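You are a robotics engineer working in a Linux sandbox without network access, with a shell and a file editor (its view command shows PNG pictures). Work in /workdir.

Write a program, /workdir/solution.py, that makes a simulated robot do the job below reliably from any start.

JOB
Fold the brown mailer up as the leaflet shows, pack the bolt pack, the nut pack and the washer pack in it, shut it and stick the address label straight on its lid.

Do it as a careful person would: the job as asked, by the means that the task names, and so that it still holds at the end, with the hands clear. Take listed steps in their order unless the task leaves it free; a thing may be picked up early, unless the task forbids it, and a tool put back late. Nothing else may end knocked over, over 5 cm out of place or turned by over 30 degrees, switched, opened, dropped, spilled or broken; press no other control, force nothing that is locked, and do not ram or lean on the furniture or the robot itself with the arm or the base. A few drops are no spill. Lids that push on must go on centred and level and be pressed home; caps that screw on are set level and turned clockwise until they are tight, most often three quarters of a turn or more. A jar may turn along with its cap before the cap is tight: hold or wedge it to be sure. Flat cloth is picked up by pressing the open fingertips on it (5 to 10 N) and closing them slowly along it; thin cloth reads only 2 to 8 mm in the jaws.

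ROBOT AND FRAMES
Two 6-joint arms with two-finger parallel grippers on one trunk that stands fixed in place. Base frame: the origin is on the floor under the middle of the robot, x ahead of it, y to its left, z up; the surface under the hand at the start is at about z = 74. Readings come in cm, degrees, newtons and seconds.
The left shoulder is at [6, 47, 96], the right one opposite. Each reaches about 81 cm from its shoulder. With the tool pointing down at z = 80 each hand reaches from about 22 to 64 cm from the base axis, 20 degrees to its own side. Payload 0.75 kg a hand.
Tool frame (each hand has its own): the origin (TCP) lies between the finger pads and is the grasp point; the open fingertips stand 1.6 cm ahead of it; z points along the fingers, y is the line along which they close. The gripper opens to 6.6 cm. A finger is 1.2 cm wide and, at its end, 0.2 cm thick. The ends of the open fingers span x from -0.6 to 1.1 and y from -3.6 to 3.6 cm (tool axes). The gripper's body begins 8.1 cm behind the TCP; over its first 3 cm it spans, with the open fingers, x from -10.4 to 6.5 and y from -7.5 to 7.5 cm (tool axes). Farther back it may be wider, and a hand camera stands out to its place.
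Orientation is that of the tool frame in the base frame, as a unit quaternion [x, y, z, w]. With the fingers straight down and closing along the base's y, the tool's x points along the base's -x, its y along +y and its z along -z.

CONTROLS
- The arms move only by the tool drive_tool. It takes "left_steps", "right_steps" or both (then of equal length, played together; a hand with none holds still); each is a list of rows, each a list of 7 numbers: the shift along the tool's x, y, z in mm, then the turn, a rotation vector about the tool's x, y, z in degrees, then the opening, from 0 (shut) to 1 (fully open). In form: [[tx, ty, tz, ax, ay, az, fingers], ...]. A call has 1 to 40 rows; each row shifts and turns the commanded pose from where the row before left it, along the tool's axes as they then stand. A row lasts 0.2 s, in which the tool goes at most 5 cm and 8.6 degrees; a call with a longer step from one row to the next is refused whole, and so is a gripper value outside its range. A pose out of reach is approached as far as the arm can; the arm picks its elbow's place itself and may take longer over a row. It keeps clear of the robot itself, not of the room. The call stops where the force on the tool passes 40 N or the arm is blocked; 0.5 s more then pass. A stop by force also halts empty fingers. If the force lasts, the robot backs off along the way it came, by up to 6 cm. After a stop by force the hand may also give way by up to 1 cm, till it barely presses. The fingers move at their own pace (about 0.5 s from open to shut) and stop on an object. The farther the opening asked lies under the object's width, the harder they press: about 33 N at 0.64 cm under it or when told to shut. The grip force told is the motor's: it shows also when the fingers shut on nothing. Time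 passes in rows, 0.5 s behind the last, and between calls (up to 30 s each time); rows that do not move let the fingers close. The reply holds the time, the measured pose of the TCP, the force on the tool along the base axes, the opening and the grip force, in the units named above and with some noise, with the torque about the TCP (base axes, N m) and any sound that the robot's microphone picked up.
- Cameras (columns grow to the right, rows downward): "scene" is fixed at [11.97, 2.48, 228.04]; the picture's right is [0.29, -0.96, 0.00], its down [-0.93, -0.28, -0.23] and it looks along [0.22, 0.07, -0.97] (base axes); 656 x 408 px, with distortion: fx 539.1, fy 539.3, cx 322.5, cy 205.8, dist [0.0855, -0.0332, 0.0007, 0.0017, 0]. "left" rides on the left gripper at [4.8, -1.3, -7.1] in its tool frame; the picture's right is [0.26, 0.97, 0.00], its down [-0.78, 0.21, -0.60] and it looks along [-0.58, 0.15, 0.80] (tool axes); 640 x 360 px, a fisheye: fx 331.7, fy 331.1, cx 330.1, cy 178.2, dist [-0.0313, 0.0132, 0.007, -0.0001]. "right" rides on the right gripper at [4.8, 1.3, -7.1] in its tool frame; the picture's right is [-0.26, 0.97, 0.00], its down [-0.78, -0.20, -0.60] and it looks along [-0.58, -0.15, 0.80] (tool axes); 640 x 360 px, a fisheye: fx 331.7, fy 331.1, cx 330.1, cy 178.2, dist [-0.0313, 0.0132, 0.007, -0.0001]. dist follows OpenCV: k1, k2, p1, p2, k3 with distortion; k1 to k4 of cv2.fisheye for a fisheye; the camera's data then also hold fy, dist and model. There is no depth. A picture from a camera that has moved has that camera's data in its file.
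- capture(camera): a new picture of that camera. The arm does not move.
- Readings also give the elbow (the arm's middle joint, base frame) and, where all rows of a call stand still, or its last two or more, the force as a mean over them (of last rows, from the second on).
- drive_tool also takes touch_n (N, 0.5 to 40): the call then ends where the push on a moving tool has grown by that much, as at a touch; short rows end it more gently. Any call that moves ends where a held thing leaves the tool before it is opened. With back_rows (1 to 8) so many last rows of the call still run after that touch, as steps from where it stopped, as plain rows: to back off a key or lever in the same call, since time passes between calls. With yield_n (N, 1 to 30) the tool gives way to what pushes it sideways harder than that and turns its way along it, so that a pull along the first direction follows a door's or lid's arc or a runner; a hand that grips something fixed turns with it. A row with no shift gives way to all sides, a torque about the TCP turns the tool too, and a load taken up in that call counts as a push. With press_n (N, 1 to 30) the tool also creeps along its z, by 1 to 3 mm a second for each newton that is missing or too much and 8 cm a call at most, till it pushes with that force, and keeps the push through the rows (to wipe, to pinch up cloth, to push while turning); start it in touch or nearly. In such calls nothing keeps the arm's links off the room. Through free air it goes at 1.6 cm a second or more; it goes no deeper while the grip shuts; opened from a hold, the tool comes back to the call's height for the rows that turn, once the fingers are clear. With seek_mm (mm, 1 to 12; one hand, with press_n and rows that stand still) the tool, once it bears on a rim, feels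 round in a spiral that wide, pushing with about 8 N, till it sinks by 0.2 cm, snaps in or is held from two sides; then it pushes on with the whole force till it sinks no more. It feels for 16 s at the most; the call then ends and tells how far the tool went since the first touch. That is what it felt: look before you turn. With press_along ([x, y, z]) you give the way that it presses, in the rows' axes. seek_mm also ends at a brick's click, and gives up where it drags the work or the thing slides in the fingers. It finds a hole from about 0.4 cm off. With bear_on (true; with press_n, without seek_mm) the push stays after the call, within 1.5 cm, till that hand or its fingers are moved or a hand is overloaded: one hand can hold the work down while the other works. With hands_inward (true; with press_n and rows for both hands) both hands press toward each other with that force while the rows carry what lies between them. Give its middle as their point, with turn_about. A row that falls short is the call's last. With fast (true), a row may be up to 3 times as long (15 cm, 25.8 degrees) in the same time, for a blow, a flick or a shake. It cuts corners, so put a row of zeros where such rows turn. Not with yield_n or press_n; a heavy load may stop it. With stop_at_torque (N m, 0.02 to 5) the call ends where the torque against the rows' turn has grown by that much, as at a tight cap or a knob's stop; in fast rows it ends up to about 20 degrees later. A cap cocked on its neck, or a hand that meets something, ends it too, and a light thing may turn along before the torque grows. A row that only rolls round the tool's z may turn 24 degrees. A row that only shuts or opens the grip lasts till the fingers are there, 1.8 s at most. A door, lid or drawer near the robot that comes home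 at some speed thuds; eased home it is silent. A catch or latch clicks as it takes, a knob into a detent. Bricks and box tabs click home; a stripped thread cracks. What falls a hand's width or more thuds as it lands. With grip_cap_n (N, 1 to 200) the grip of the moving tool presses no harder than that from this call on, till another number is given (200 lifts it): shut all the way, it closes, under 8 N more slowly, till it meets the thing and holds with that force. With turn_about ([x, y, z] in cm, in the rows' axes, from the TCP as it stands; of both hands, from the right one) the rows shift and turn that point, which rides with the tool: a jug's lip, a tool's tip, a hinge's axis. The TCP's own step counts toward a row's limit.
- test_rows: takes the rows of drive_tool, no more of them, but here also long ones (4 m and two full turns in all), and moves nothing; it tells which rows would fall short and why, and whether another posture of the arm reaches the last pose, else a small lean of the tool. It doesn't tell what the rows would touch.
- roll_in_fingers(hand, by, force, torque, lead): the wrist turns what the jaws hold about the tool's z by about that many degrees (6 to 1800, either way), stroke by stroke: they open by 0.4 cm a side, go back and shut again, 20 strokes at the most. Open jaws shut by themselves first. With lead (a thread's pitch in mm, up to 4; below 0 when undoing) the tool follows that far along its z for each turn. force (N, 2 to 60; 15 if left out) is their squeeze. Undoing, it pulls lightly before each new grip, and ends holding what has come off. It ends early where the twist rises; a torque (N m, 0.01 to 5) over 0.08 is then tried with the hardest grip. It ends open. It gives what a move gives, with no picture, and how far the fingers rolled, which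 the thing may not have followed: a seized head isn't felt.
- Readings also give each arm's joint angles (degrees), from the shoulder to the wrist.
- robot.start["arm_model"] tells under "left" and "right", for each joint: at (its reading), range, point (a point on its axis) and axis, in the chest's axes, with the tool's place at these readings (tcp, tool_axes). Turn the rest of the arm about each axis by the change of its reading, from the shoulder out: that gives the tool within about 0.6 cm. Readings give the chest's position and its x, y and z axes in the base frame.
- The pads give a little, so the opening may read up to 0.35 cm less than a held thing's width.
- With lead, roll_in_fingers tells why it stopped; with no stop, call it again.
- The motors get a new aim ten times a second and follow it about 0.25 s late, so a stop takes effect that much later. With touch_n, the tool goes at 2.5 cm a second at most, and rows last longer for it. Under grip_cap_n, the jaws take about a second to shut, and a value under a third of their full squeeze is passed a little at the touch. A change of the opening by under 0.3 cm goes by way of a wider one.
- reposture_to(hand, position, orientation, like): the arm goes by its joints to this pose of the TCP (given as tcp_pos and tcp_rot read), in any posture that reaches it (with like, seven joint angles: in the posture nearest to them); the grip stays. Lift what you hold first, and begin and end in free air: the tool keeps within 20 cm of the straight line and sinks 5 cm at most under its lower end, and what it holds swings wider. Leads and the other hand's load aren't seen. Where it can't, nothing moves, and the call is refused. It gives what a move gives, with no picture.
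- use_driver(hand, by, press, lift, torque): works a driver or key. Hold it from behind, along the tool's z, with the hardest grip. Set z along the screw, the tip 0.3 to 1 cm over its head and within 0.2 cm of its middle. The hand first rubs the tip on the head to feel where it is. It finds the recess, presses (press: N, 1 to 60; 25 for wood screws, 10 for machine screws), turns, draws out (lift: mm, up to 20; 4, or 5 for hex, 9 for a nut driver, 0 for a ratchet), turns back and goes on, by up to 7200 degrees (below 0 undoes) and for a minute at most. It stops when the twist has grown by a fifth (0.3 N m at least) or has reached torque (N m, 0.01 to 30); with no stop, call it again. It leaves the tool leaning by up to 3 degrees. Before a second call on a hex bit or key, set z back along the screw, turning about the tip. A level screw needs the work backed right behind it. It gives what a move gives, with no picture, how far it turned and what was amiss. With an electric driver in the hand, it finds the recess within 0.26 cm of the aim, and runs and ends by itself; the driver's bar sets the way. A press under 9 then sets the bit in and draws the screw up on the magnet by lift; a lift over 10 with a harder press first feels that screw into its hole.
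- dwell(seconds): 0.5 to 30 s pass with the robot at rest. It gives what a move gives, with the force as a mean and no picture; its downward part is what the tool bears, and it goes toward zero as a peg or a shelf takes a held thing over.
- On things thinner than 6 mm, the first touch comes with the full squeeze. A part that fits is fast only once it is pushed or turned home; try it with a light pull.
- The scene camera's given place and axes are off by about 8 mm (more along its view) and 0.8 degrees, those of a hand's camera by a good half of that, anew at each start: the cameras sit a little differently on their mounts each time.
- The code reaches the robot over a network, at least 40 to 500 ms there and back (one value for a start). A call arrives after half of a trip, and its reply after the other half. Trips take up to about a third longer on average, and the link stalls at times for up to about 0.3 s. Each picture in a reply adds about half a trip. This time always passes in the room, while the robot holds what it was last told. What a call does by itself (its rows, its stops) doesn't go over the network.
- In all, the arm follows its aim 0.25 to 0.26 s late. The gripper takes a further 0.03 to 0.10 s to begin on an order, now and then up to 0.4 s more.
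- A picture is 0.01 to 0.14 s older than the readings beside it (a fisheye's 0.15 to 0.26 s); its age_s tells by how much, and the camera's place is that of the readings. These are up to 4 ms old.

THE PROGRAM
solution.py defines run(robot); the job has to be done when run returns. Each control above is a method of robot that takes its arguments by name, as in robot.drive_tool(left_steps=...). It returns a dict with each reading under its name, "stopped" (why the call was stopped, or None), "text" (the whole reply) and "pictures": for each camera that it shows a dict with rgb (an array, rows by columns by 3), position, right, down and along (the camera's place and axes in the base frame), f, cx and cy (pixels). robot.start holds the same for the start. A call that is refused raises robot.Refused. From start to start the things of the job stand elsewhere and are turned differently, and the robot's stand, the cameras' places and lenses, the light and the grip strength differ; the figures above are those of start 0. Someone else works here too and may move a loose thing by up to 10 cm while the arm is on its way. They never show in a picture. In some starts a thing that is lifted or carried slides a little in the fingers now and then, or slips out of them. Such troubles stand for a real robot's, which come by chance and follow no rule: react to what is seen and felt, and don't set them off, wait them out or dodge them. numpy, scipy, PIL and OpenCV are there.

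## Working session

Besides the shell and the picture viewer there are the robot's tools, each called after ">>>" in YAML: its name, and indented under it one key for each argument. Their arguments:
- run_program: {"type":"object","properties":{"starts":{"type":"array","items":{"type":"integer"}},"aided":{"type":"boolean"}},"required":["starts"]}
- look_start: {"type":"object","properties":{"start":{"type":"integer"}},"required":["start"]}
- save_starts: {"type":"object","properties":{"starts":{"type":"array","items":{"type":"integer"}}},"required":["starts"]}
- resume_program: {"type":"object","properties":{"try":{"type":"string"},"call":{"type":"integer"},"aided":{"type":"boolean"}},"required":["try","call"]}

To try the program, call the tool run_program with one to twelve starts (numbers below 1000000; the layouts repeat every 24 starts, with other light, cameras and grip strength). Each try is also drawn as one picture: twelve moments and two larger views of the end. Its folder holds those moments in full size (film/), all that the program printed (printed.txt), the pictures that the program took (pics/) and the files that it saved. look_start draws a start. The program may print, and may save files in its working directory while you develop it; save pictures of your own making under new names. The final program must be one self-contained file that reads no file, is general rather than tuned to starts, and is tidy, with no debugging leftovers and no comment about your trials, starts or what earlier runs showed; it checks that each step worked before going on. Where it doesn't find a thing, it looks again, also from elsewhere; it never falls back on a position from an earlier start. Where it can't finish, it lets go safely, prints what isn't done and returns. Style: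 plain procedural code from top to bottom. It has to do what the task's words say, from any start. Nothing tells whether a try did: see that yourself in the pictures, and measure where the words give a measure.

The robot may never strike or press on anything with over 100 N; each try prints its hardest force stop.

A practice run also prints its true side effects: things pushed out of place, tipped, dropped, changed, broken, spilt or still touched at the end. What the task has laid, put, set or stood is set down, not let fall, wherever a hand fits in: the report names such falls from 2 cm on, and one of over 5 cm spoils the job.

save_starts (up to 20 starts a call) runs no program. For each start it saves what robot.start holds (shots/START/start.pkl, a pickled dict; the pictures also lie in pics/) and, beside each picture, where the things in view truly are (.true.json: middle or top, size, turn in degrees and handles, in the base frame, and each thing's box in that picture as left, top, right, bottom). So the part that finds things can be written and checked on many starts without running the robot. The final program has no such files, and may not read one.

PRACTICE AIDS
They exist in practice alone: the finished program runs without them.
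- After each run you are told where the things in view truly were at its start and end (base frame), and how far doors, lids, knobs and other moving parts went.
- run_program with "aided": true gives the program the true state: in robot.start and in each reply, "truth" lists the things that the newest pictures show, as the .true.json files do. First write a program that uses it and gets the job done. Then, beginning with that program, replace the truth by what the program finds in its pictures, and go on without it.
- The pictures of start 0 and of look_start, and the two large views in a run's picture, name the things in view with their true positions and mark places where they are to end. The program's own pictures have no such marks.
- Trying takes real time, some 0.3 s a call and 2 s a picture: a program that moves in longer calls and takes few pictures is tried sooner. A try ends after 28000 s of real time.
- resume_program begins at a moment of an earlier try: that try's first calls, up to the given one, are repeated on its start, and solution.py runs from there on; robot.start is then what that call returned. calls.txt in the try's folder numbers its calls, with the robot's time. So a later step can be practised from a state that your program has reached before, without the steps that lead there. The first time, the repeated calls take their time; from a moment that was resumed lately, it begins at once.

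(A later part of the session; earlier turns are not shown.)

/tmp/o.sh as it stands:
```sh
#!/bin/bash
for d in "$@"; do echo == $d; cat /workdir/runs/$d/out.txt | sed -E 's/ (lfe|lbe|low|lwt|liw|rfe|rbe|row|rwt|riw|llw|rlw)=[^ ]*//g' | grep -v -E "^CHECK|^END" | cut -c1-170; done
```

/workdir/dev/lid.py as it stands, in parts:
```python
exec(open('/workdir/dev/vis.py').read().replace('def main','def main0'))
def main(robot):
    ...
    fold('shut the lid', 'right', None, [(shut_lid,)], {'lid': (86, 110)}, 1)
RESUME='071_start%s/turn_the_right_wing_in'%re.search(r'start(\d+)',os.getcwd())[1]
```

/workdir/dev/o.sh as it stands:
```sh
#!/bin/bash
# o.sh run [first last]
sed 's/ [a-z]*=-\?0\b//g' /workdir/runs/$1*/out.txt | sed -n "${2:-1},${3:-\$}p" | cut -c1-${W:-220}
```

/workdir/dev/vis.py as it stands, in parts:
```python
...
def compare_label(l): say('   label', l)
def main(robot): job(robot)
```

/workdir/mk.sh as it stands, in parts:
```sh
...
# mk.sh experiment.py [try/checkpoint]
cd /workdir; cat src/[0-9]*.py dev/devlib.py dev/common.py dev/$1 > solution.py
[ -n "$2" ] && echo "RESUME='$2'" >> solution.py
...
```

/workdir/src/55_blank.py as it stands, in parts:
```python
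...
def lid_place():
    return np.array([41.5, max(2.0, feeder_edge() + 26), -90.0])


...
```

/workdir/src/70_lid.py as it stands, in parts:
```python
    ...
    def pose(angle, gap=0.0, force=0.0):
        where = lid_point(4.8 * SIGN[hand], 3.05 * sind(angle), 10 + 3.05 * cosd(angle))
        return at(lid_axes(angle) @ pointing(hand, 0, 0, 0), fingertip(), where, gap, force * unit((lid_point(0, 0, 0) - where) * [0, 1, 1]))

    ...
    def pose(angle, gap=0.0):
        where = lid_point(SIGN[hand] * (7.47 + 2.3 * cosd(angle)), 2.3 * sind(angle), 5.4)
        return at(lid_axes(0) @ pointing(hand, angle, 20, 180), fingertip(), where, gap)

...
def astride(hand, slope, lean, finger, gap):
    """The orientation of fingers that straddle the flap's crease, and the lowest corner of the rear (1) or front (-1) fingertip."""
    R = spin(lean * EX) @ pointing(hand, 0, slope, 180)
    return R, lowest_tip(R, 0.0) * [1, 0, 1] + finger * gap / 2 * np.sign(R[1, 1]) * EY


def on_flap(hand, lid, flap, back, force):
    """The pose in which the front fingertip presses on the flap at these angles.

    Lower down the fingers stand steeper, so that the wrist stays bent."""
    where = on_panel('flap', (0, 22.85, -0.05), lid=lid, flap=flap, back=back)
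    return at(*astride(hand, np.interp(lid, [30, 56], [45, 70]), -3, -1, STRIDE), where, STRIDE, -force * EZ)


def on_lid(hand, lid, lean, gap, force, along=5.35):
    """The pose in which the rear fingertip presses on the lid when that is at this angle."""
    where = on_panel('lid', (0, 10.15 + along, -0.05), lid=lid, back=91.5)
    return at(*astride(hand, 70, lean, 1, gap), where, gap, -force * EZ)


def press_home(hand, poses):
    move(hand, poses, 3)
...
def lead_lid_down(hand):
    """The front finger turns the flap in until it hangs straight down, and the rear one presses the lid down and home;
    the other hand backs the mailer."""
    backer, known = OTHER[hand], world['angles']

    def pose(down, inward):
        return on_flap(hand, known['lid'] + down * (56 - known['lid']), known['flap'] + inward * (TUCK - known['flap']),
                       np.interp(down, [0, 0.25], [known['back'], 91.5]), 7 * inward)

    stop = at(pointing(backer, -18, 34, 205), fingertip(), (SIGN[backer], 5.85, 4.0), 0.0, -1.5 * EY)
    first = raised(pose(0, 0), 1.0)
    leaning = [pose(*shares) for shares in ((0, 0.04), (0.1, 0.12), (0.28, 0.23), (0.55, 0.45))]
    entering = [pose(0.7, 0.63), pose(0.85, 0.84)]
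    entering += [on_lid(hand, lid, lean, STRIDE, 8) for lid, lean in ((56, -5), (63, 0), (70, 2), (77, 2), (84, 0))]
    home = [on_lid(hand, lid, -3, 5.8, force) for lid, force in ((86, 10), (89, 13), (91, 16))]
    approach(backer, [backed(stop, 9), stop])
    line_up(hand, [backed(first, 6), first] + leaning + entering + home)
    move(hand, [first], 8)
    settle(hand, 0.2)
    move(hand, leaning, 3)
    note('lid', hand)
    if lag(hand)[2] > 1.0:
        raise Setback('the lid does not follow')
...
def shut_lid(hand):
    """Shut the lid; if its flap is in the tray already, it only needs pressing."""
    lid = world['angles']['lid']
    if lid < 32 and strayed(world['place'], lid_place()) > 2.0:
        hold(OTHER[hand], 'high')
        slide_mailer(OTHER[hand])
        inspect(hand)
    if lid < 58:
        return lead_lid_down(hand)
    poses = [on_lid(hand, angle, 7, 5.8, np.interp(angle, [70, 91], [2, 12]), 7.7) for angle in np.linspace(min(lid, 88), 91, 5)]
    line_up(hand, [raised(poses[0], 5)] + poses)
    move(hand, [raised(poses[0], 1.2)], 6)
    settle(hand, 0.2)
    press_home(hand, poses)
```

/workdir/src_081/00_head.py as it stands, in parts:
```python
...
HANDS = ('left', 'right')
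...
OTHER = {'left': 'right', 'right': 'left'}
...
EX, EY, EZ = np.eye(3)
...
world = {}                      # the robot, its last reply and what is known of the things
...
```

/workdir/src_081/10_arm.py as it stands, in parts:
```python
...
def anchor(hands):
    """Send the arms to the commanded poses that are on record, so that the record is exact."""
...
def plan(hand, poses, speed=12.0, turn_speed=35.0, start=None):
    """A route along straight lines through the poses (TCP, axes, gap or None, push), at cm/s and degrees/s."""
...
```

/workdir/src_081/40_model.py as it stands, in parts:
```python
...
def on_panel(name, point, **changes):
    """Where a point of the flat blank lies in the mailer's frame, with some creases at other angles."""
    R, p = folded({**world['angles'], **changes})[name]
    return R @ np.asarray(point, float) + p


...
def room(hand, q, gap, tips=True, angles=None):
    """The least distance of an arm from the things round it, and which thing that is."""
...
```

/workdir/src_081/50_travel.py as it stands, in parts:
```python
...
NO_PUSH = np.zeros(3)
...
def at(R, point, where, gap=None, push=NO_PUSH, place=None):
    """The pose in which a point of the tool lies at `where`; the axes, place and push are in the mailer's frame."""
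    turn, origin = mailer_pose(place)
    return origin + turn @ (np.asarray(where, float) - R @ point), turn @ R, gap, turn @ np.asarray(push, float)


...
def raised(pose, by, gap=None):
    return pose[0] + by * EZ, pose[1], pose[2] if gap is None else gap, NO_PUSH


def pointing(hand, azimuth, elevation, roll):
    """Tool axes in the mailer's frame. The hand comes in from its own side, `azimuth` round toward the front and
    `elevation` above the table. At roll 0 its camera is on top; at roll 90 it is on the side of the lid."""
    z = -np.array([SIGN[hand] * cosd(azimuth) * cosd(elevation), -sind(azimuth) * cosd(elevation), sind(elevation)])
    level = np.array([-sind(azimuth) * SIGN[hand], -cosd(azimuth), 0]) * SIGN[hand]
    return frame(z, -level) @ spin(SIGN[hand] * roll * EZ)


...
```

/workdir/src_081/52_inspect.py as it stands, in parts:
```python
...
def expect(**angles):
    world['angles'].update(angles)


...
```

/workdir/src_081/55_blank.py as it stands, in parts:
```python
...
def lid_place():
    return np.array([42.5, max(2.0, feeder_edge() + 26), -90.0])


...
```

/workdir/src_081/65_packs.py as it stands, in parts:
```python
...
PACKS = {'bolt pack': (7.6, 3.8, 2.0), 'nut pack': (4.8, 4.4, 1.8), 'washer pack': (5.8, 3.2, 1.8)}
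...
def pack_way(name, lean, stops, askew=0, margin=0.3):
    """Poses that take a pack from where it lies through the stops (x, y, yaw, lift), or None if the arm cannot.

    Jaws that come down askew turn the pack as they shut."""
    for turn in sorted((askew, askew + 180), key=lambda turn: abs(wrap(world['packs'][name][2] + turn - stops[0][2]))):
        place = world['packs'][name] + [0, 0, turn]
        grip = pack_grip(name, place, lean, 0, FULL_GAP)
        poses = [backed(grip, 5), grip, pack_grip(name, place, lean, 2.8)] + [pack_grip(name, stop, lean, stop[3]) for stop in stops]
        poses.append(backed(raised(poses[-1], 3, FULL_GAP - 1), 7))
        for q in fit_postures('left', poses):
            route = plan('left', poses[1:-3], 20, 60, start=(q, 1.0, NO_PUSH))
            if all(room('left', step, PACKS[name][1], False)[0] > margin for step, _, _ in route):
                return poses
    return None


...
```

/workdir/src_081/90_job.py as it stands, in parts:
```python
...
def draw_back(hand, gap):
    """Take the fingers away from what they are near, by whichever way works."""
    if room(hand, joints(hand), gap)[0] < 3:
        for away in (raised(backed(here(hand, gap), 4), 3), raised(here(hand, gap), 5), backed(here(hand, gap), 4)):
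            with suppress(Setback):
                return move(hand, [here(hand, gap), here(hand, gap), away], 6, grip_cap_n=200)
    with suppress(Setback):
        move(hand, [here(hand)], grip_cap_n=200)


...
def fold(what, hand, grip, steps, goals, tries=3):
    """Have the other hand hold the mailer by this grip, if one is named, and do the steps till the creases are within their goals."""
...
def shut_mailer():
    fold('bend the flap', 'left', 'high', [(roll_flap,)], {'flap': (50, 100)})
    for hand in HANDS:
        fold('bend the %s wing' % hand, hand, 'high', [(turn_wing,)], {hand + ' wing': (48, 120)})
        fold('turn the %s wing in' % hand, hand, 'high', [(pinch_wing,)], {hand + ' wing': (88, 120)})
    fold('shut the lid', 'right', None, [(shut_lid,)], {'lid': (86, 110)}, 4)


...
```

```bash
cd /workdir; python3 - <<'E'
p='src/70_lid.py'; s=open(p).read()
s=s.replace("""        return on_flap(hand, known['lid'] + down * (56 - known['lid']), known['flap'] + inward * (TUCK - known['flap']),
                       np.interp(down, [0, 0.25], [known['back'], 91.5]), 7 * inward)
""","""        bend = down * (50 - known['lid'])
        return on_flap(hand, known['lid'] + bend, known['flap'] + inward * (TUCK - known['flap']),
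                       np.interp(down, [0, 0.25], [known['back'], 91.5]), max(0, 0.11 * bend))
""")
s=s.replace("((0, 0.04), (0.1, 0.12), (0.28, 0.23), (0.55, 0.45))]","((0, 0.04), (0.1, 0.12), (0.3, 0.23), (0.6, 0.45))]")
s=s.replace("""    entering = [pose(0.7, 0.63), pose(0.85, 0.84)]
    entering += [on_lid(hand, lid, lean, STRIDE, 8) for""","""    entering = [pose(0.8, 0.68), pose(1, 0.92)]
    entering += [on_lid(hand, lid, lean, STRIDE, 6.5) for""")
s=s.replace("((86, 10), (89, 13), (91, 16))","((86, 8), (89, 11), (91, 14))")
s=s.replace("where, gap, -force * EZ)\n\n\ndef press_home","where, gap, force * (0.1 * EY - EZ))\n\n\ndef press_home")
open(p,'w').write(s)
p='src/55_blank.py'; s=open(p).read()
s=s.replace("np.array([41.5, max(2.0","np.array([42.5, max(2.0")
open(p,'w').write(s)
p='src/65_packs.py'; s=open(p).read()
s=s.replace("""            route = plan('left', poses[1:-3], 20, 60, start=(q, 1.0, NO_PUSH))
            if all(room('left', step, PACKS[name][1], False)[0] > margin for step, _, _ in route):
                return poses
""","""            with suppress(Setback):
                route = plan('left', poses[1:-3], 20, 60, start=(q, 1.0, NO_PUSH))
                if all(room('left', step, PACKS[name][1], False)[0] > margin for step, _, _ in route):
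                    return poses
""")
open(p,'w').write(s)
E
cat > dev/lid2.py <<'E'
exec(open('/workdir/dev/vis.py').read().replace('def main','def main0'))
def main(robot):
    global STRIDE, TUCK
    world['clicked']=False; world['locked']=set(world['locked'])
    anchor(HANDS)
    n=[0]
    def step(hand):
        global STRIDE, TUCK
        STRIDE,TUCK=(6.3,75) if n[0]==0 else (4.4,115)
        n[0]+=1
        shut_lid(hand)
    fold('shut the lid', 'right', None, [(step,)], {'lid': (86, 110)}, 2)
RESUME='071_start%s/turn_the_right_wing_in'%re.search(r'start(\d+)',os.getcwd())[1]
E
./mk.sh lid2.py; cat src/50_travel.py; grep -n "def at" -A12 src/*.py
```

```text
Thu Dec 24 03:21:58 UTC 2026
# ---------------------------------------------------------------- travel through free air

NO_PUSH = np.zeros(3)


def postures(hand, p, R):
    """All sets of joint angles, elbow up, that give this pose."""
    wrist = p - 20 * R[:, 2]
    out = wrist - arms[hand]['points'][0]
    q = np.array([SIGN[hand] * np.degrees(np.arctan2(out[1], out[0])), 20.0, 90.0, 0, 0, 0])
    for _ in range(8):
        points, axes, _, straight = chain(hand, q)
        J = np.cross(axes[:3], points[4] - points[:3]).T
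        q[:3] += np.clip(np.degrees(np.linalg.solve(J.T @ J + np.eye(3), J.T @ (wrist - points[4]))), -25, 25)
    basis = frame(np.cross(axes[3], axes[4]), axes[4])
    turn = basis.T @ R @ straight.T @ basis
    roll, bend = np.degrees(np.arctan2(turn[1, 0], -turn[2, 0])), np.degrees(np.arccos(np.clip(turn[0, 0], -1, 1)))
    twist = np.degrees(np.arctan2(turn[0, 1], turn[0, 2])) * np.sign(axes[5] @ axes[3])
    found = [solve(hand, p, R, np.r_[q[:3], wrap(roll + flip), sign * bend, wrap(twist + flip)]) for flip, sign in ((0, 1), (180, -1))]
    return [q for q in found if q is not None]


def home(hand):
    return np.array([25.0, -5, 95, 0, 85, 0]) + arms[hand]['offsets']


def swing_room(hand, first, last, gap):
    """The least room along a swing of the joints, less at its ends than is asked in its middle."""
    travel = np.abs(last - first) @ [1.0, 1.0, 0.9, 0.5, 0.5, 0.25]
    shares = np.linspace(0, 1, int(travel / 2.5) + 3)[1:-1]
    least = 99
    for k in shares[np.argsort(np.abs(shares - 0.5))]:
        least = min(least, room(hand, first + k * (last - first), gap)[0] + max(0.0, 1.7 - 0.15 * travel * min(k, 1 - k)))
        if least < 0:
            break
    return least


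def way_to(hand, goal, gap):
    """Postures through which the arm swings to the goal with room to spare."""
    start = arms[hand]['aim']
    up, back = np.array([0, -16, 4, 0, 0, 0]), np.array([-18, -22, 14, 0, 0, 0])
    ways = [[], [(start + goal) / 2 + up], [start + up, goal + up], [start + back, goal + back], [start + up, goal + back],
            [start + back, goal + up], [start + 2 * up, goal + 2 * up], [start + up, home(hand), goal + up],
            [start + back, home(hand), goal + back]]
    dice = np.random.default_rng(0)
    ways += [[end + dice.normal(size=6) * [12, 8, 10, 12, 12, 12] + up for end in (start, goal)] for _ in range(25)]
    for way in ways:
        if all(swing_room(hand, a, b, gap) > 2.0 for a, b in zip([start] + way, way + [goal])):
            return way + [goal]
    return None


def swing_to(hand, goal, gap=None):
    """Swing the arm to these joint angles, round whatever is in the way. Returns whether there was a way."""
    let_wall_go(hand)
    gap = arms[hand]['opening'] * FULL_GAP if gap is None else gap
    way = way_to(hand, goal, max(gap, arms[hand]['opening'] * FULL_GAP))
    if way is None:
        return False
    if abs(gap - arms[hand]['opening'] * FULL_GAP) > 0.01:
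        play({hand: [(arms[hand]['aim'], gap / FULL_GAP, NO_PUSH)]})
    for q in way:
        reposture(hand, q)
    return True


def fit_postures(hand, poses):
    """The postures at the first pose from which the hand can follow the other poses, the best first."""
    rated = []
    for q in postures(hand, *poses[0][:2]):
        try:
            first = (q, (poses[0][2] or 0.0) / FULL_GAP, NO_PUSH)
            route = [first] + plan(hand, poses[1:], 15, 40, start=first)
        except Setback:
            continue
        if all(clear_of_obstacles(hand, step, opening * FULL_GAP) for step, opening, _ in route):
            bend = min(abs(step[4]) for step, _, _ in route)
            rated.append((np.abs(q - arms[hand]['aim']).max() + 0.5 * abs(q[3]) + 10 * max(0, 20 - bend), q))
    return [q for _, q in sorted(rated, key=lambda pair: pair[0])]


def approach(hand, poses):
    """Travel to the first of these poses, in a posture from which the others can be reached."""
    for q in fit_postures(hand, poses):
        if swing_to(hand, q, poses[0][2]):
            return
    raise Setback('the %s hand finds no way to %s' % (hand, np.round(poses[0][0], 1)))


def go_home(hand):
    if not swing_to(hand, home(hand)):
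        raise Setback('the %s arm finds no way back' % hand)


def share_in_sight(hand, local):
    """The share of these points, given in the tool's frame, that the hand's camera shows past the open fingers."""
    eye, axes = camera_on_tool(hand)
    rays = (local - eye) @ axes
    rays /= np.linalg.norm(rays, axis=1, keepdims=True)
    finger = FINGER_BALLS + [0, FULL_GAP / 2, 0, 0]
    balls = np.vstack([finger, finger * [1, -1, 1, 1]])
    past = np.linalg.norm(np.cross(rays[:, None], (balls[:, :3] - eye) @ axes), axis=2) > balls[:, 3] + 0.25
    return np.mean(past.all(axis=1) & (np.abs(rays[:, 1]) < 0.46) & (rays[:, 2] > 0.62))


def camera_on_tool(hand):
    s = SIGN[hand]
    return np.array([4.8, 1.3 * s, -7.1]), frame([-0.58, -0.15 * s, 0.8], [-0.78, -0.2 * s, -0.6])


def look_from(hand, eye, points, others=()):
    """A picture of the points taken from this spot, or from one nearer to the arm's shoulder.

    The arm keeps well away from the other one, also from the postures named that the other one is about to take."""
    shoulder, target, (lens, mount) = arms[hand]['points'][0], points.mean(axis=0), camera_on_tool(hand)

    def roomy(q):
        pairs = [{hand: q, OTHER[hand]: other} for other in (arms[OTHER[hand]]['aim'], *others)]
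        return room(hand, q, FULL_GAP)[0] > 2.0 and clear_of_obstacles(hand, q, FULL_GAP) and all(arms_apart(**pair) > 5 for pair in pairs)

    for nearer in (0, 6, 12):
        spot, choices = eye + nearer * unit((shoulder - eye) * [1, 1, 0]) + 0.4 * nearer * EZ, []
        for roll, dip in product(range(0, 360, 40), (0, 9)):
            R = frame(target - spot, EX + 0.1 * EY) @ spin(roll * EZ) @ spin(-dip * EX) @ mount.T
            hidden = 1 - share_in_sight(hand, (points - spot) @ R + lens)
            choices += [(np.abs(q - arms[hand]['aim']) @ [1, 1, 1, 0.7, 0.7, 0.5] + 0.3 * abs(q[3]) + 500 * hidden, q)
                        for q in postures(hand, spot - R @ lens, R)]
        for _, q in sorted(choices, key=lambda choice: choice[0]):
            if roomy(q) and swing_to(hand, q, FULL_GAP):
                return look(hand)
    raise Setback('the %s camera cannot get a view of %s' % (hand, np.round(target)))


def look_down(hand, spot, height, radius):
    """A picture of what lies round a spot, taken from this high above it and a little nearer to the robot."""
    ring = np.array([spin(turn * EZ) @ [k * radius, 0, 0] for turn in range(0, 360, 30) for k in (0.4, 1)])
    return look_from(hand, spot + height * (EZ - 0.15 * EX), spot + ring)


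def in_base(point):
    """A point of the mailer's frame in the base frame."""
    axes, origin = mailer_pose()
    return origin + axes @ np.asarray(point, float)


def at(R, point, where, gap=None, push=NO_PUSH, place=None):
    """The pose in which a point of the tool lies at `where`; the axes, place and push are in the mailer's frame."""
    turn, origin = mailer_pose(place)
    return origin + turn @ (np.asarray(where, float) - R @ point), turn @ R, gap, turn @ np.asarray(push, float)


def where_is(hand, point):
    """Where a point of the tool is, in the mailer's frame."""
    (p, R), (turn, origin) = tool_pose(hand), mailer_pose()
    return (p + R @ point - origin) @ turn


def fingertip(y=0.0):
    return np.array([TIP_X, y, TIP])


def backed(pose, by, gap=None):
    """The pose drawn back along the fingers."""
    return pose[0] - by * pose[1][:, 2], pose[1], pose[2] if gap is None else gap, NO_PUSH


def raised(pose, by, gap=None):
    return pose[0] + by * EZ, pose[1], pose[2] if gap is None else gap, NO_PUSH


def pointing(hand, azimuth, elevation, roll):
    """Tool axes in the mailer's frame. The hand comes in from its own side, `azimuth` round toward the front and
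    `elevation` above the table. At roll 0 its camera is on top; at roll 90 it is on the side of the lid."""
    z = -np.array([SIGN[hand] * cosd(azimuth) * cosd(elevation), -sind(azimuth) * cosd(elevation), sind(elevation)])
    level = np.array([-sind(azimuth) * SIGN[hand], -cosd(azimuth), 0]) * SIGN[hand]
    return frame(z, -level) @ spin(SIGN[hand] * roll * EZ)


def lowest_tip(R, gap):
    """The corner of the fingertips that touches the table first."""
    corners = np.array([(x, s * (gap / 2 + 0.1), TIP) for x in (-0.28, 0.72) for s in (-1, 1)])
    heights = corners @ R[2]
    return corners[heights < heights.min() + 0.08].mean(axis=0)
src/50_travel.py:147:def at(R, point, where, gap=None, push=NO_PUSH, place=None):
src/50_travel.py-148-    """The pose in which a point of the tool lies at `where`; the axes, place and push are in the mailer's frame."""
src/50_travel.py-149-    turn, origin = mailer_pose(place)
src/50_travel.py-150-    return origin + turn @ (np.asarray(where, float) - R @ point), turn @ R, gap, turn @ np.asarray(push, float)
src/50_travel.py-151-
src/50_travel.py-152-
src/50_travel.py-153-def where_is(hand, point):
src/50_travel.py-154-    """Where a point of the tool is, in the mailer's frame."""
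src/50_travel.py-155-    (p, R), (turn, origin) = tool_pose(hand), mailer_pose()
src/50_travel.py-156-    return (p + R @ point - origin) @ turn
src/50_travel.py-157-
src/50_travel.py-158-
src/50_travel.py-159-def fingertip(y=0.0):
```

>>> resume_program:
  try: "071_start107"
  call: 465
  aided: true

```text
start 107: the program ran to its end; ended at 1016 s after 86 calls; force stops 0; side effects: none; picture: runs/085_start107/film.png
truly, at the start (base frame, cm): brown mailer middle [30.1, 2.2, 74.1], turned -82.0 degrees; bolt pack middle [46.0, 26.0, 75.0], turned 56.0 degrees; brown mailer inside top [30.5, 2.3, 74.3], turned -82.0 degrees; nut pack middle [60.7, 34.5, 74.9], turned 49.0 degrees; washer pack middle [49.6, 16.9, 74.9], turned -40.0 degrees; address label middle [43.7, -35.5, 81.5], turned -99.0 degrees; brown mailer right back ear middle [39.0, -7.1, 74.1], turned to 0.0 degrees (shut 90.0, open 0.0); brown mailer right outer wall middle [31.7, -8.8, 74.1], turned to -0.0 degrees (shut 90.0, open 0.0); brown mailer right wall top middle [32.1, -11.6, 74.1], turned to -0.0 degrees (shut 90.0, open 0.0); brown mailer back wall middle [37.7, 3.3, 74.1], turned to -0.0 degrees (shut 90.0, open 0.0); brown mailer right inner wall middle [32.5, -14.3, 74.1], turned to 0.0 degrees (shut 90.0, open 0.0); brown mailer right lid wing middle [46.5, -4.7, 74.1], turned to 0.0 degrees (shut 90.0, open 0.0); brown mailer right front ear middle [24.1, -9.2, 74.1], turned to -0.0 degrees (shut 90.0, open 0.0); brown mailer lid middle [45.1, 4.4, 74.1], turned to -0.0 degrees (shut 90.0, open 0.0); brown mailer front wall middle [22.5, 1.1, 74.1], turned to 0.0 degrees (shut 90.0, open 0.0); brown mailer left back ear middle [36.0, 13.7, 74.1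], turned to 0.0 degrees (shut 90.0, open 0.0)
truly, at the end (base frame, cm): brown mailer middle [41.7, 2.2, 74.1], turned -92.0 degrees; bolt pack middle [42.5, 5.8, 75.3], turned -5.0 degrees; brown mailer inside top [42.1, 2.2, 74.3], turned -92.0 degrees; nut pack middle [42.1, -0.3, 75.2], turned -3.0 degrees; washer pack middle [42.4, 5.3, 77.2], turned 176.0 degrees; address label middle [43.7, -35.5, 81.5], turned -99.0 degrees; brown mailer left wall top middle [42.0, 10.5, 79.1], turned to 94.7 degrees (shut 90.0, open 0.0); brown mailer left lid wing middle [42.0, 9.5, 77.1], turned to 95.6 degrees (shut 90.0, open 0.0); brown mailer left outer wall middle [42.0, 10.8, 76.7], turned to 89.5 degrees (shut 90.0, open 0.0); brown mailer left inner wall middle [42.0, 10.1, 76.7], turned to 84.4 degrees (shut 90.0, open 0.0); brown mailer back wall middle [46.8, 2.1, 76.7], turned to 91.5 degrees (shut 90.0, open 0.0); brown mailer lid middle [41.7, 2.2, 78.9], turned to 91.2 degrees (shut 90.0, open 0.0); brown mailer right wall top middle [41.4, -6.0, 79.1], turned to 94.5 degrees (shut 90.0, open 0.0); brown mailer right lid wing middle [41.5, -5.0, 77.1], turned to 96.4 degrees (shut 90.0, open 0.0); brown mailer right outer wall middle [41.4, -6.4, 76.7], turned to 89.5 degrees (shut 90.0, open 0.0); brown mailer right inner wall middle [41.4, -5.6, 76.7], turned to 84.6 degrees (shut 90.0, open 0.0)
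truly, parts that move: brown mailer right back ear turns from 90 (shut) to 0 (open) degrees: 0 at the start, 0 to 89.4 on the way, 89.4 at the end; brown mailer right outer wall turns from 90 (shut) to 0 (open) degrees: -0 at the start, -0 to 89.5 on the way, 89.5 at the end; brown mailer right wall top turns from 90 (shut) to 0 (open) degrees: -0 at the start, -0 to 94.6 on the way, 94.5 at the end; brown mailer back wall turns from 90 (shut) to 0 (open) degrees: -0 at the start, -0 to 91.6 on the way, 91.5 at the end; brown mailer right inner wall turns from 90 (shut) to 0 (open) degrees: 0 at the start, 0 to 84.6 on the way, 84.6 at the end; brown mailer right lid wing turns from 90 (shut) to 0 (open) degrees: 0 at the start, 0 to 96.7 on the way, 96.4 at the end; brown mailer right front ear turns from 90 (shut) to 0 (open) degrees: -0 at the start, -0 to -0 on the way, -0 at the end; brown mailer lid turns from 90 (shut) to 0 (open) degrees: -0 at the start, -0.8 to 91.2 on the way, 91.2 at the end
```

```bash
cd /workdir; /tmp/o.sh $(ls runs|tail -1)
```

```text
== 085_start107
   line 476 [ 43.1   1.7 -89.1] q0.72 err[-0.2 -0.2 -0.1] {'back': (85, 85), 'lid': (0, -1)}
478 t898 lid r lag[ 0.4 -0.6 -0.8] F[11  7 -2] g6.33 | ([43.0, 2.1, 74.1], -91.0, 0) bw=91 l=5 tf=64
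479 t901 backed l lag[-0.3 -0.1  0.1] F[-11  10   6] g0.00 BODY lid -0.2 | ([42.4, 1.8, 74.1], -91.0, 0) bw=92 l=2 tf=64
480 t902 tucked r lag[ 0.5 -0.7 -0.6] F[-7 -9  2] g6.33 l lag[-0.4 -0.4  0.1] F[-2  1  2] g0.00 BODY lid -0.5 | ([41.7, 1.7, 74.1], -93.0, 0) bw=92 l=5 tf=64
481 t904 tucked r lag[ 0.4 -0.7 -0.7] F[-8 -9  2] g6.33 BODY flap 0.2 l lag[-0.4 -0.4  0.1] F[-3  2  2] g0.00 BODY lid -0.5 | ([40.4, 1.9, 74.1], -95.0, 0) fw=90 bw=92 l=
482 t905 tucked r lag[ 0.9 -1.  -0.7] F[ -7 -10   3] g6.33 BODY flap -0.2 l lag[-0.4 -0.4  0.1] F[-2  2  2] g0.00 BODY lid -0.5 | ([40.3, 1.9, 74.1], -95.0, 0) fw=90 bw=9
483 t906 tucked r lag[ 0.7 -0.8 -0.8] F[10  9  0] g6.33 BODY flap 0.1 l lag[-0.4 -0.4  0. ] F[-1  1  2] g0.00 BODY lid -0.5 | ([39.6, 2.0, 74.1], -94.0, 0) fw=90 bw=92 l=
484 t907 tucked r lag[ 0.8 -0.8 -0.2] F[9 6 5] g6.33 BODY flap 0.3 l lag[-0.4 -0.4  0. ] F[-2  2  2] g0.00 BODY left wing -0.3 | ([39.6, 2.0, 74.1], -94.0, 0) fw=90 bw=92
485 t908 tucked r lag[ 1.  -0.7  0.4] F[ 3  0 15] g6.29 BODY flap 0.3 l lag[-0.4 -0.4  0. ] F[-2  1  1] g0.00 BODY left wing -0.4 | ([39.6, 2.0, 74.1], -94.0, 0) fw=90 bw
486 t910 tucked r lag[ 1.2 -0.5  1. ] F[ -7 -10  15] g6.33 BODY flap 0.2 l lag[-0.5 -0.5  0. ] F[-2  2  2] g0.00 BODY lid -0.4 | ([39.7, 2.1, 74.1], -94.0, 0) fw=90 bw=92
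487 t911 home r lag[ 1.3 -0.5  1.7] F[-5 -7 28] g5.81 BODY flap -0.1 | ([39.6, 2.2, 74.2], -93.0, 0) fw=90 bw=92 l=6 tf=83
   inspect 498 [ 37.9   1.7 -94.4] q0.89 err[-0.1  0.1  1.3] {'lid': (3, 2), 'back': (91, 92)}
   inspect 501 [ 38.1   1.5 -94.9] q0.82 err[ 0.1 -0.1  0.9] {'lid': (3, 2), 'back': (92, 92)}
NOT DONE shut the lid
   line 507 [ 38.    1.4 -95.8] q0.85 err[ 0.  -0.3 -0. ] {'back': (92, 92), 'lid': (0, 2)}
510 t951 holding l lag[0.1 0.  0.1] F[ 6 -5  8] g0.22 | ([38.6, 1.8, 74.1], -96.0, 0) fw=90 bw=92 l=1 tf=64
   inspect 516 [ 41.7   1.5 -91.5] q0.96 err[-0.1 -0.2 -0.6] {'back': (93, 92), 'lid': (0, 1)}
   line 526 [ 42.    1.5 -92.6] q0.60 err[-0.1 -0.5  1.2] {'back': (93, 92), 'lid': (0, 1)}
530 t984 lid r lag[ 0.2 -0.1 -0.2] F[8 6 0] g3.59 | ([42.5, 2.1, 74.1], -94.0, 0) fw=90 bw=92 l=27 tf=110
531 t986 backed l lag[0.5 0.4 0.5] F[-9  8  6] g0.00 | ([42.4, 2.1, 74.1], -94.0, 0) bw=92 l=25 tf=104
532 t988 tucked r lag[-0.1 -0.  -0.5] F[-5 -6  4] g4.44 l lag[-0.1 -0.2  0.3] F[-7  6  4] g0.00 | ([41.9, 2.1, 74.1], -94.0, 0) fw=90 bw=92 l=37 tf=115
533 t989 tucked r lag[ 0.3 -0.  -0. ] F[-6 -7  6] g4.44 l lag[-0.1 -0.2  0.3] F[-6  5  5] g0.00 | ([41.9, 2.1, 74.1], -94.0, 0) fw=90 bw=92 l=46 tf=122
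   >> 534 ['stopped in row 1 (right hand): the held thing left the tool; the commanded pose is now the measured one']
536 t992 tucked r lag[ 0.2 -0.   0.1] F[-7 -9  9] g4.40 l lag[-0.1 -0.3  0.3] F[-5  5  4] g0.00 | ([41.9, 2.1, 74.1], -94.0, 0) fw=90 bw=92 l=50 tf=123
537 t994 tucked r lag[0.2 0.  0.2] F[7 8 6] g4.44 l lag[-0.1 -0.3  0.3] F[-5  4  3] g0.00 | ([41.9, 2.1, 74.1], -94.0, 0) fw=90 bw=92 l=56 tf=123
538 t995 tucked r lag[ 0.2 -0.   0.4] F[3 4 9] g4.48 l lag[-0.1 -0.3  0.3] F[-4  4  4] g0.00 | ([41.9, 2.1, 74.1], -94.0, 0) fw=90 bw=92 l=60 tf=123
539 t996 tucked r lag[0.2 0.  0.6] F[-1 -2 16] g4.55 l lag[-0.1 -0.3  0.3] F[-3  4  3] g0.00 | ([41.9, 2.1, 74.1], -94.0, 0) fw=90 bw=92 l=66 tf=124
540 t997 tucked r lag[0.3 0.2 1.1] F[-11 -10  18] g4.74 l lag[ 0.  -0.2  0.3] F[-2  3  4] g0.00 | ([42.0, 2.3, 74.1], -94.0, 0) fw=90 bw=92 l=68 tf=120
541 t999 home r lag[ 0.2 -0.1 -0.2] F[ 0  1 17] g5.70 | ([42.0, 2.2, 74.1], -93.0, 0) fw=89 bw=91 l=91 tf=88
   inspect 551 [ 41.    2.1 -91.8] q0.99 err[-0.2  0.1  0. ] {'lid': (90, 91), 'back': (91, 92)}
551 t1016 DONE shut the lid  | ([41.7, 2.2, 74.1], -92.0, 0) bw=92 l=91
```

```bash
cd /workdir; python3 - <<'E'
p='src/70_lid.py'; s=open(p).read()
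s=s.replace("""    home = [on_lid(hand, lid, -3, 5.8, force) for lid, force in ((86, 8), (89, 11), (91, 14))]
""","""    home = [on_lid(hand, lid, -3, gap, force) for lid, gap, force in ((86, 5.2, 8), (89, 5.8, 11), (91, 5.8, 14))]
""")
s=s.replace("""((56, -5), (63, 0), (70, 2), (77, 2), (84, 0))]""","""((56, -5), (63, 0), (70, 2), (77, 2), (83, 0))]""")
open(p,'w').write(s)
p='src/50_travel.py'; s=open(p).read()
a=s.index('def where_is'); b=s.index('def fingertip')
open('dev/common.py','a').write('\n\n'+s[a:b])
open(p,'w').write(s[:a]+s[b:])
E
cat > dev/lid2.py <<'E'
exec(open('/workdir/dev/vis.py').read().replace('def main','def main0'))
def main(robot):
    global on_lid
    world['clicked']=False; world['locked']=set(world['locked'])
    anchor(HANDS)
    n=[0]; good=on_lid
    def step(hand):
        global on_lid
        on_lid=(lambda hand,lid,lean,gap,force,along=5.35: good(hand,lid,lean,6.2,force,along)) if n[0]==0 else good
        n[0]+=1
        shut_lid(hand)
    fold('shut the lid', 'right', None, [(step,)], {'lid': (86, 110)}, 2)
RESUME='071_start%s/turn_the_right_wing_in'%re.search(r'start(\d+)',os.getcwd())[1]
E
./mk.sh lid2.py; (python3 dev/dry.py 20 9 11 3 0 5 > /tmp/dry1.txt 2>&1 &)
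```

```text
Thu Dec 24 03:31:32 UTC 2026
```

>>> resume_program:
  try: "071_start107"
  call: 465
  aided: true

```text
start 107: the program ran to its end; ended at 1007 s after 83 calls; force stops 0; side effects: none; picture: runs/086_start107/film.png
truly, at the start (base frame, cm): brown mailer middle [30.1, 2.2, 74.1], turned -82.0 degrees; bolt pack middle [46.0, 26.0, 75.0], turned 56.0 degrees; brown mailer inside top [30.5, 2.3, 74.3], turned -82.0 degrees; nut pack middle [60.7, 34.5, 74.9], turned 49.0 degrees; washer pack middle [49.6, 16.9, 74.9], turned -40.0 degrees; address label middle [43.7, -35.5, 81.5], turned -99.0 degrees; brown mailer right back ear middle [39.0, -7.1, 74.1], turned to 0.0 degrees (shut 90.0, open 0.0); brown mailer right outer wall middle [31.7, -8.8, 74.1], turned to -0.0 degrees (shut 90.0, open 0.0); brown mailer right wall top middle [32.1, -11.6, 74.1], turned to -0.0 degrees (shut 90.0, open 0.0); brown mailer back wall middle [37.7, 3.3, 74.1], turned to -0.0 degrees (shut 90.0, open 0.0); brown mailer right inner wall middle [32.5, -14.3, 74.1], turned to 0.0 degrees (shut 90.0, open 0.0); brown mailer right lid wing middle [46.5, -4.7, 74.1], turned to 0.0 degrees (shut 90.0, open 0.0); brown mailer right front ear middle [24.1, -9.2, 74.1], turned to -0.0 degrees (shut 90.0, open 0.0); brown mailer lid middle [45.1, 4.4, 74.1], turned to -0.0 degrees (shut 90.0, open 0.0); brown mailer front wall middle [22.5, 1.1, 74.1], turned to 0.0 degrees (shut 90.0, open 0.0); brown mailer left back ear middle [36.0, 13.7, 74.1], turned to 0.0 degrees (shut 90.0, open 0.0)
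truly, at the end (base frame, cm): brown mailer middle [42.2, 1.7, 74.1], turned -87.0 degrees; address label middle [43.7, -35.5, 81.5], turned -99.0 degrees; brown mailer left lid wing middle [41.7, 9.0, 80.7], turned to 95.7 degrees (shut 90.0, open 0.0); brown mailer left wall top middle [41.8, 10.0, 79.1], turned to 94.1 degrees (shut 90.0, open 0.0); brown mailer left outer wall middle [41.8, 10.3, 76.7], turned to 89.5 degrees (shut 90.0, open 0.0); brown mailer lid middle [43.2, 1.8, 82.1], turned to 52.4 degrees (shut 90.0, open 0.0); brown mailer back wall middle [47.3, 2.0, 76.7], turned to 91.5 degrees (shut 90.0, open 0.0); brown mailer tuck flap middle [37.2, 1.4, 84.4], turned to 53.2 degrees (shut 90.0, open 0.0); brown mailer front wall middle [37.2, 1.4, 76.6], turned to 91.5 degrees (shut 90.0, open 0.0); brown mailer right lid wing middle [42.5, -5.5, 80.7], turned to 96.5 degrees (shut 90.0, open 0.0); brown mailer right wall top middle [42.7, -6.6, 79.1], turned to 94.6 degrees (shut 90.0, open 0.0); brown mailer right inner wall middle [42.7, -6.2, 76.7], turned to 84.6 degrees (shut 90.0, open 0.0); brown mailer right outer wall middle [42.7, -6.9, 76.7], turned to 89.5 degrees (shut 90.0, open 0.0); leaflet middle [69.3, -14.0, 87.3], turned -95.0 degrees; label feeder middle [48.2, -36.2, 77.7], turned -99.0 degrees
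truly, parts that move: brown mailer right back ear turns from 90 (shut) to 0 (open) degrees: 0 at the start, 0 to 0 on the way, 0 at the end; brown mailer right outer wall turns from 90 (shut) to 0 (open) degrees: -0 at the start, -0 to 89.5 on the way, 89.5 at the end; brown mailer right wall top turns from 90 (shut) to 0 (open) degrees: -0 at the start, -0 to 94.6 on the way, 94.6 at the end; brown mailer back wall turns from 90 (shut) to 0 (open) degrees: -0 at the start, -0 to 91.6 on the way, 91.5 at the end; brown mailer right inner wall turns from 90 (shut) to 0 (open) degrees: 0 at the start, 0 to 84.6 on the way, 84.6 at the end; brown mailer right lid wing turns from 90 (shut) to 0 (open) degrees: 0 at the start, 0 to 96.7 on the way, 96.5 at the end; brown mailer right front ear turns from 90 (shut) to 0 (open) degrees: -0 at the start, -0 to 89.4 on the way, 89.4 at the end; brown mailer lid turns from 90 (shut) to 0 (open) degrees: -0 at the start, -0.8 to 86.3 on the way, 52.4 at the end
```

```bash
cd /workdir; /tmp/o.sh $(ls runs|tail -1); cat /tmp/dry1.txt | cut -c1-200
```

```text
== 086_start107
   line 476 [ 43.1   1.7 -89.4] q0.49 err[-0.2 -0.2  0.3] {'back': (85, 85), 'lid': (0, -1)}
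   inspect 481 [ 43.    1.9 -89.8] q0.96 err[-0.3 -0.1 -0. ] {'back': (85, 85), 'lid': (0, -1)}
489 t912 lid r lag[ 0.2 -0.1  0.1] F[10  7  1] g4.44 | ([43.7, 2.1, 74.1], -90.0, 0) bw=92 l=23 tf=92
490 t914 backed l lag[0.3 0.3 0.4] F[-10   9   6] g0.00 | ([43.6, 2.1, 74.1], -90.0, 0) bw=92 l=23 tf=93
491 t916 tucked r lag[-0.1  0.  -0.1] F[-7 -6  3] g4.37 l lag[0.3 0.2 0.4] F[-10   8   5] g0.00 | ([43.6, 2.1, 74.1], -90.0, 0) fw=90 bw=92 l=39 tf=97
492 t918 tucked r lag[-0.3  0.1  0.1] F[ -9 -11   6] g4.44 l lag[0.3 0.2 0.4] F[-10   9   5] g0.00 | ([43.6, 2.1, 74.1], -90.0, 0) fw=90 bw=92 l=52 tf=102
493 t919 tucked r lag[ 0.1 -0.1 -0.3] F[-9 -7  3] g6.18 l lag[0.2 0.1 0.4] F[-9  6  5] g0.00 | ([43.5, 2.0, 74.1], -90.0, 0) fw=90 bw=92 l=57 tf=80
494 t920 tucked r lag[-0.  -0.2 -0.5] F[ 9 11  0] g6.18 l lag[ 0.1 -0.   0.4] F[-7  7  4] g0.00 | ([43.4, 1.9, 74.1], -89.0, 0) fw=90 bw=92 l=66 tf=73
495 t921 tucked r lag[ 0.1 -0.2 -0.4] F[ 9 11  0] g6.14 l lag[ 0.1 -0.   0.4] F[-8  7  4] g0.00 | ([43.4, 1.9, 74.1], -89.0, 0) fw=90 bw=92 l=73 tf=65
496 t923 tucked r lag[ 0.  -0.2 -0.4] F[-2 -3  5] g6.18 l lag[ 0.  -0.1  0.3] F[-7  6  4] g0.00 | ([43.4, 1.9, 74.1], -89.0, 0) fw=90 bw=92 l=80 tf=64
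497 t924 tucked r lag[ 0.  -0.3 -0.2] F[-8 -9  7] g6.14 l lag[ 0.  -0.2  0.3] F[2 1 2] g0.00 | ([43.3, 1.8, 74.1], -89.0, 0) fw=90 bw=92 l=84 tf=58
498 t925 home r lag[ 0.1 -0.2  0.3] F[-3 -2 21] g6.07 | ([43.3, 1.8, 74.1], -89.0, 0) fw=90 bw=92 l=86 tf=42
   inspect 509 [ 42.2   1.8 -86.7] q0.62 err[-0.4  0.1  1.1] {'lid': (51, 51), 'back': (91, 92)}
   inspect 512 [ 42.2   1.5 -87.2] q0.64 err[-0.3 -0.1  0.7] {'lid': (51, 51), 'back': (91, 92)}
   inspect 515 [ 42.2   1.6 -87.5] q0.74 err[-0.3 -0.1  0.4] {'lid': (52, 51), 'back': (91, 92)}
NOT DONE shut the lid
   line 520 [ 42.4   1.7 -87.6] q0.75 err[-0.1  0.   0.3] {'back': (91, 92), 'lid': (52, 51)}
523 t970 lid r lag[-0.6  0.5  0.1] F[-9 -7  3] g4.37 | ([43.1, 2.0, 74.1], -88.0, 0) fw=90 bw=92 l=60 tf=65
524 t972 backed l lag[0.3 0.3 0.4] F[-9  9  6] g0.00 | ([42.9, 1.8, 74.1], -88.0, 0) fw=90 bw=92 l=61 tf=65
525 t973 tucked r lag[-0.6  0.5  0.2] F[-8 -6  3] g4.37 l lag[0.3 0.2 0.4] F[-8  8  5] g0.00 | ([42.9, 1.8, 74.1], -88.0, 0) fw=90 bw=92 l=62 tf=65
526 t974 tucked r lag[-0.7  0.6  0.1] F[-10  -8   3] g4.37 l lag[0.3 0.2 0.4] F[-8  8  4] g0.00 | ([42.9, 1.8, 74.1], -88.0, 0) fw=90 bw=92 l=65 tf=65
527 t975 tucked r lag[-0.6 -0.  -1.1] F[-10 -11   2] g4.40 l lag[0.3 0.2 0.4] F[-8  7  4] g0.00 | ([42.9, 1.8, 74.1], -88.0, 0) fw=90 bw=92 l=75 tf=64
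528 t976 tucked r lag[-0.5 -0.2 -1.3] F[ 8 11 -2] g4.37 l lag[0.3 0.2 0.4] F[-7  7  6] g0.00 | ([42.9, 1.8, 74.1], -88.0, 0) fw=90 bw=92 l=82 tf=64
529 t978 tucked r lag[-0.3 -0.2 -1.1] F[ 8 10  0] g4.37 l lag[0.3 0.2 0.4] F[-6  7  4] g0.00 | ([42.9, 1.8, 74.1], -88.0, 0) fw=90 bw=92 l=84 tf=58
530 t979 tucked r lag[-0.1 -0.2 -0.7] F[ 4  4 10] g4.37 l lag[0.3 0.1 0.4] F[-6  6  4] g0.00 | ([42.9, 1.8, 74.1], -88.0, 0) fw=92 bw=92 l=86 tf=50
531 t980 tucked r lag[-0.  -0.2 -0.3] F[ -9 -10   9] g4.37 l lag[0.3 0.1 0.4] F[-6  6  4] g0.00 | ([42.9, 1.8, 74.1], -88.0, 0) fw=92 bw=92 l=86 tf=49
532 t981 home r lag[ 0.8 -0.2  0.3] F[ 1  1 19] g5.81 | ([42.9, 1.8, 74.1], -88.0, 0) fw=92 bw=92 l=86 tf=48
   inspect 542 [ 41.7   1.6 -86.8] q0.68 err[-0.1  0.1  0.1] {'lid': (52, 52), 'back': (91, 92)}
   inspect 545 [ 41.7   1.5 -86.8] q0.70 err[-0.1  0.   0.1] {'lid': (52, 52), 'back': (91, 92)}
   inspect 548 [ 41.7   1.5 -86.8] q0.74 err[-0.  0.  0.] {'lid': (53, 52), 'back': (91, 92)}
NOT DONE shut the lid
FAILED GiveUp('could not shut the lid') 
START 20 leaflet 73 feeder -23 [ 40.9  -0.7 -88. ] views [5, 5]
   first place [ 41.5   0.3 -90. ]
   stroke 3 3 [40.48 15.74 76.  ] [ 41.65 -17.15  76.  ]
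   NOT DONE lift the front wall
   no pack way
   NOT DONE pack the washer pack
   pitch 25
   time 677 cpu 16
START 9 leaflet 62 feeder -22 [ 35.3  -9.4 -79. ] views [5, 5]
   first place [ 35.25  -1.67 -65.  ]
   stroke 5 5 [32.25  6.71 76.  ] [ 38.65 -25.57  76.  ]
   NOT DONE lift the front wall
   pitch 25
   time 663 cpu 17
START 11 leaflet 57 feeder -29 [ 30.1   2.2 -82. ] views [5, 5]
   first place [ 33.53  -2.5  -55.  ]
   stroke 5 5 [27.95 18.86 76.  ] [ 32.55 -14.07  76.  ]
   NOT DONE lift the front wall
   pitch 25
   time 665 cpu 20
START 3 leaflet 58 feeder -29 [ 29.3   0.1 -87. ] views [5, 5]
   first place [ 33.   -2.1 -60. ]
   stroke 5 5 [28.6 16.9 76. ] [ 30.31 -16.3   76.  ]
   NOT DONE lift the front wall
   turn the right back ear in r swing_to LEAFLET 0.3
   turn the right back ear in r fold_ear LEAFLET 0.3
   turn the right back ear in r fold_ear LEAFLET 0.9
   pitch 66
   time 660 cpu 18
START 0 leaflet 72 feeder -30 [ 46.  -15.7 -14. ] views [5, 5]
   first place [ 41.5   0.3 -90. ]
   stroke 10 10 [ 29.97 -11.87  76.14] [ 62.29 -19.63  76.14]
   NOT DONE lift the front wall
   pitch 25
   time 667 cpu 19
START 5 leaflet 69 feeder -27 [44.5 -6.4 84. ] views [5, 5]
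   first place [ 41.38   0.3  -90.  ]
   stroke 11 20 [29.67  4.45 76.14] [ 51.14 -17.43  76.14]
   NOT DONE slide the blank to its place
   stroke 11 11 [37.78 13.29 76.14] [ 54.32 -12.45  76.14]
   NOT DONE lift the front wall
   pitch 25
   time 696 cpu 17
```

```bash
cd /workdir; python3 - <<'E'
p='src/70_lid.py'; s=open(p).read()
a=s.index('def on_flap('); b=s.index('def on_lid(')
s=s[:a]+'''def on_flap(hand, down, inward):
    """The pose in which the front fingertip has pressed the lid down and the flap inward by these shares of the way.

    Lower down the fingers stand steeper, so that the wrist stays bent. A lid that leans already gives way easily,
    so its flap is met farther out."""
    known = world['angles']
    bend, spare = down * (50 - known['lid']), max(0, known['lid']) * (1 - inward)
    lid, flap = known['lid'] + bend, known['flap'] + inward * (TUCK - known['flap'])
    where = on_panel('flap', (0, 22.85 + spare / 38, -0.05), lid=lid, flap=flap, back=np.interp(down, [0, 0.25], [known['back'], 91.5]))
    push = -max(0, 0.11 * bend) * EZ + min(1, 3 * inward) * (0.5 + max(0, known['lid']) / 25) * EY
    return at(*astride(hand, np.interp(lid, [30, 56], [45, 70]), spare / 2 - 3, -1, STRIDE), where, STRIDE, push)


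'''+s[b:]
a=s.index("    backer, known = OTHER[hand]"); b=s.index("    stop = at(pointing(backer")
s=s[:a]+"    backer = OTHER[hand]\n"+s[b:]
s=s.replace("raised(pose(0, 0), 1.0)","raised(on_flap(hand, 0, 0), 1.0)").replace("leaning = [pose(*shares)","leaning = [on_flap(hand, *shares)")
s=s.replace("entering = [pose(0.8, 0.68), pose(1, 0.92)]","entering = [on_flap(hand, 0.8, 0.7), on_flap(hand, 1, 1)]")
s=s.replace("along=5.35)","along=5.2)").replace("(0.1 * EY - EZ)","(0.15 * EY - EZ)")
s=s.replace("""    if lid < 58:
        return""","""    if lid < 58:
        expect(flap=min(60, world['angles']['flap']))
        return""")
open(p,'w').write(s)
E
sed -i 's/along=5.35/along=5.2/' dev/lid2.py; ./mk.sh lid2.py; cat src/52_inspect.py; grep -n "def expect" -A8 src/*.py
```

```text
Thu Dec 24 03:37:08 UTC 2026


# ---------------------------------------------------------------- keeping track of the mailer

def expect(**angles):
    world['angles'].update(angles)


def strayed(place, other):
    """How far the mailer's walls lie from where they would at the other place."""
    return np.hypot(*(place - other)[:2]) + 0.15 * abs(wrap(place[2] - other[2]))


def mailer_points(worked=()):
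    """Points on the mailer's rims in the base frame, more of them on the panels that were worked on."""
    points = placed(panel_poses(state_of(world['place'], world['angles'])), RIM_PANELS, RIM_POINTS)
    return np.vstack([points[::6], points[np.isin(RIM_PANELS, [list(PANELS).index(name) for name in worked])][::2]])


def note_state(state):
    """Take a state on record. A side that is rolled in is locked square."""
    angles = dict(zip(CREASES, state[FIRST_CREASE:]))
    for side in world['locked']:
        angles.update({side + part: 90.0 for part in (' outer', ' top', ' inner', ' front ear', ' back ear')})
    angles['lid'] = min(angles['lid'], 92.0)
    world.update(place=np.r_[state[:2], wrap(state[2] + 90) - 90], angles=angles, seen=dict(angles))


def within(goals, angles):
    return all(low <= angles[name] <= high for name, (low, high) in goals.items())


def inspect(hand, goals=()):
    """Look at the mailer and note its place and its creases' angles; what comes as a surprise is looked at from elsewhere too.

    The goals name the creases that were worked on, and the angles between which they should now lie."""
    s, angles, goals, place = SIGN[hand], world['angles'], dict(goals), world['place']
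    eyes = [(10, -1, 31), (17, 6, 29), (8, 0, 43)] if angles['back'] < 20 else [(16, -8, 25), (9, -6, 31), (20, -3, 34)]
    edgewise = [(23, -2, 12)] if 'lid' in goals else [(22, -8, 16)] if 'front' in goals and angles['front'] < 45 else []
    guesses = [{name: world['seen'][name] for name in goals}] if goals else []
    guesses += [{hand + ' outer': 50, hand + ' top': 55, hand + ' inner': inner} for inner in (0, 55) if hand + ' top' in goals]
    pictures, best = [], (0.55, None)
    for count, (X, Y, Z) in enumerate(edgewise + eyes):
        pictures.append(look_from(hand, in_base((s * X, Y, Z)), mailer_points(goals)))
        tag('inspect', goals)
        if count < len(edgewise):
            continue
        state, quality = track(pictures[::-1][:2 + len(edgewise)], goals, guesses)
        compare('inspect', state, quality, goals)
        if quality > best[0] - 0.1 * (best[1] is not None):
            best, world['place'] = (quality, state), state[:3]
        plain = strayed(state[:3], place) < 2.0 and within(goals, dict(zip(CREASES, state[FIRST_CREASE:])))
        if quality > 0.72 and (plain or count > len(edgewise)):
            break
    if best[1] is None:
        raise Setback('the mailer was not found')
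    note_state(best[1])


def line_up(hand, poses):
    """Travel to the first pose; unless a hand holds the mailer, make sure that it was not moved meanwhile."""
    approach(hand, poses)
    if any(map(holds, HANDS)):
        return
    place = world['place']
    state, quality = track([look(hand)], search=False)
    tag('line')
    compare('line', state, quality)
    if quality < 0.55 or strayed(state[:3], place) > 0.8:
        inspect(hand)
        if strayed(world['place'], place) > 0.5:
            raise Moved()
        world['place'] = place
        approach(hand, poses)


def post_watcher(hand, eye, poses=()):
    """Bring a hand's camera to where it can watch the mailer while the other hand goes through these poses, and take a first look."""
    others = [q for pose in poses for q in postures(OTHER[hand], *pose[:2])]
    return watch_mailer(look_from(hand, in_base(eye), mailer_points(), others))


def watch_mailer(picture):
    """Note the mailer's place as the watching hand's picture shows it, and return the picture."""
    state, quality = track([picture])
    tag('watch')
    compare('watch', state, quality)
    if quality < 0.5:
        raise Setback('the mailer is out of sight')
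    world['place'] = np.r_[state[:2], wrap(state[2] + 90) - 90]
    return picture
src/52_inspect.py:5:def expect(**angles):
src/52_inspect.py-6-    world['angles'].update(angles)
src/52_inspect.py-7-
src/52_inspect.py-8-
src/52_inspect.py-9-def strayed(place, other):
src/52_inspect.py-10-    """How far the mailer's walls lie from where they would at the other place."""
src/52_inspect.py-11-    return np.hypot(*(place - other)[:2]) + 0.15 * abs(wrap(place[2] - other[2]))
src/52_inspect.py-12-
src/52_inspect.py-13-
```

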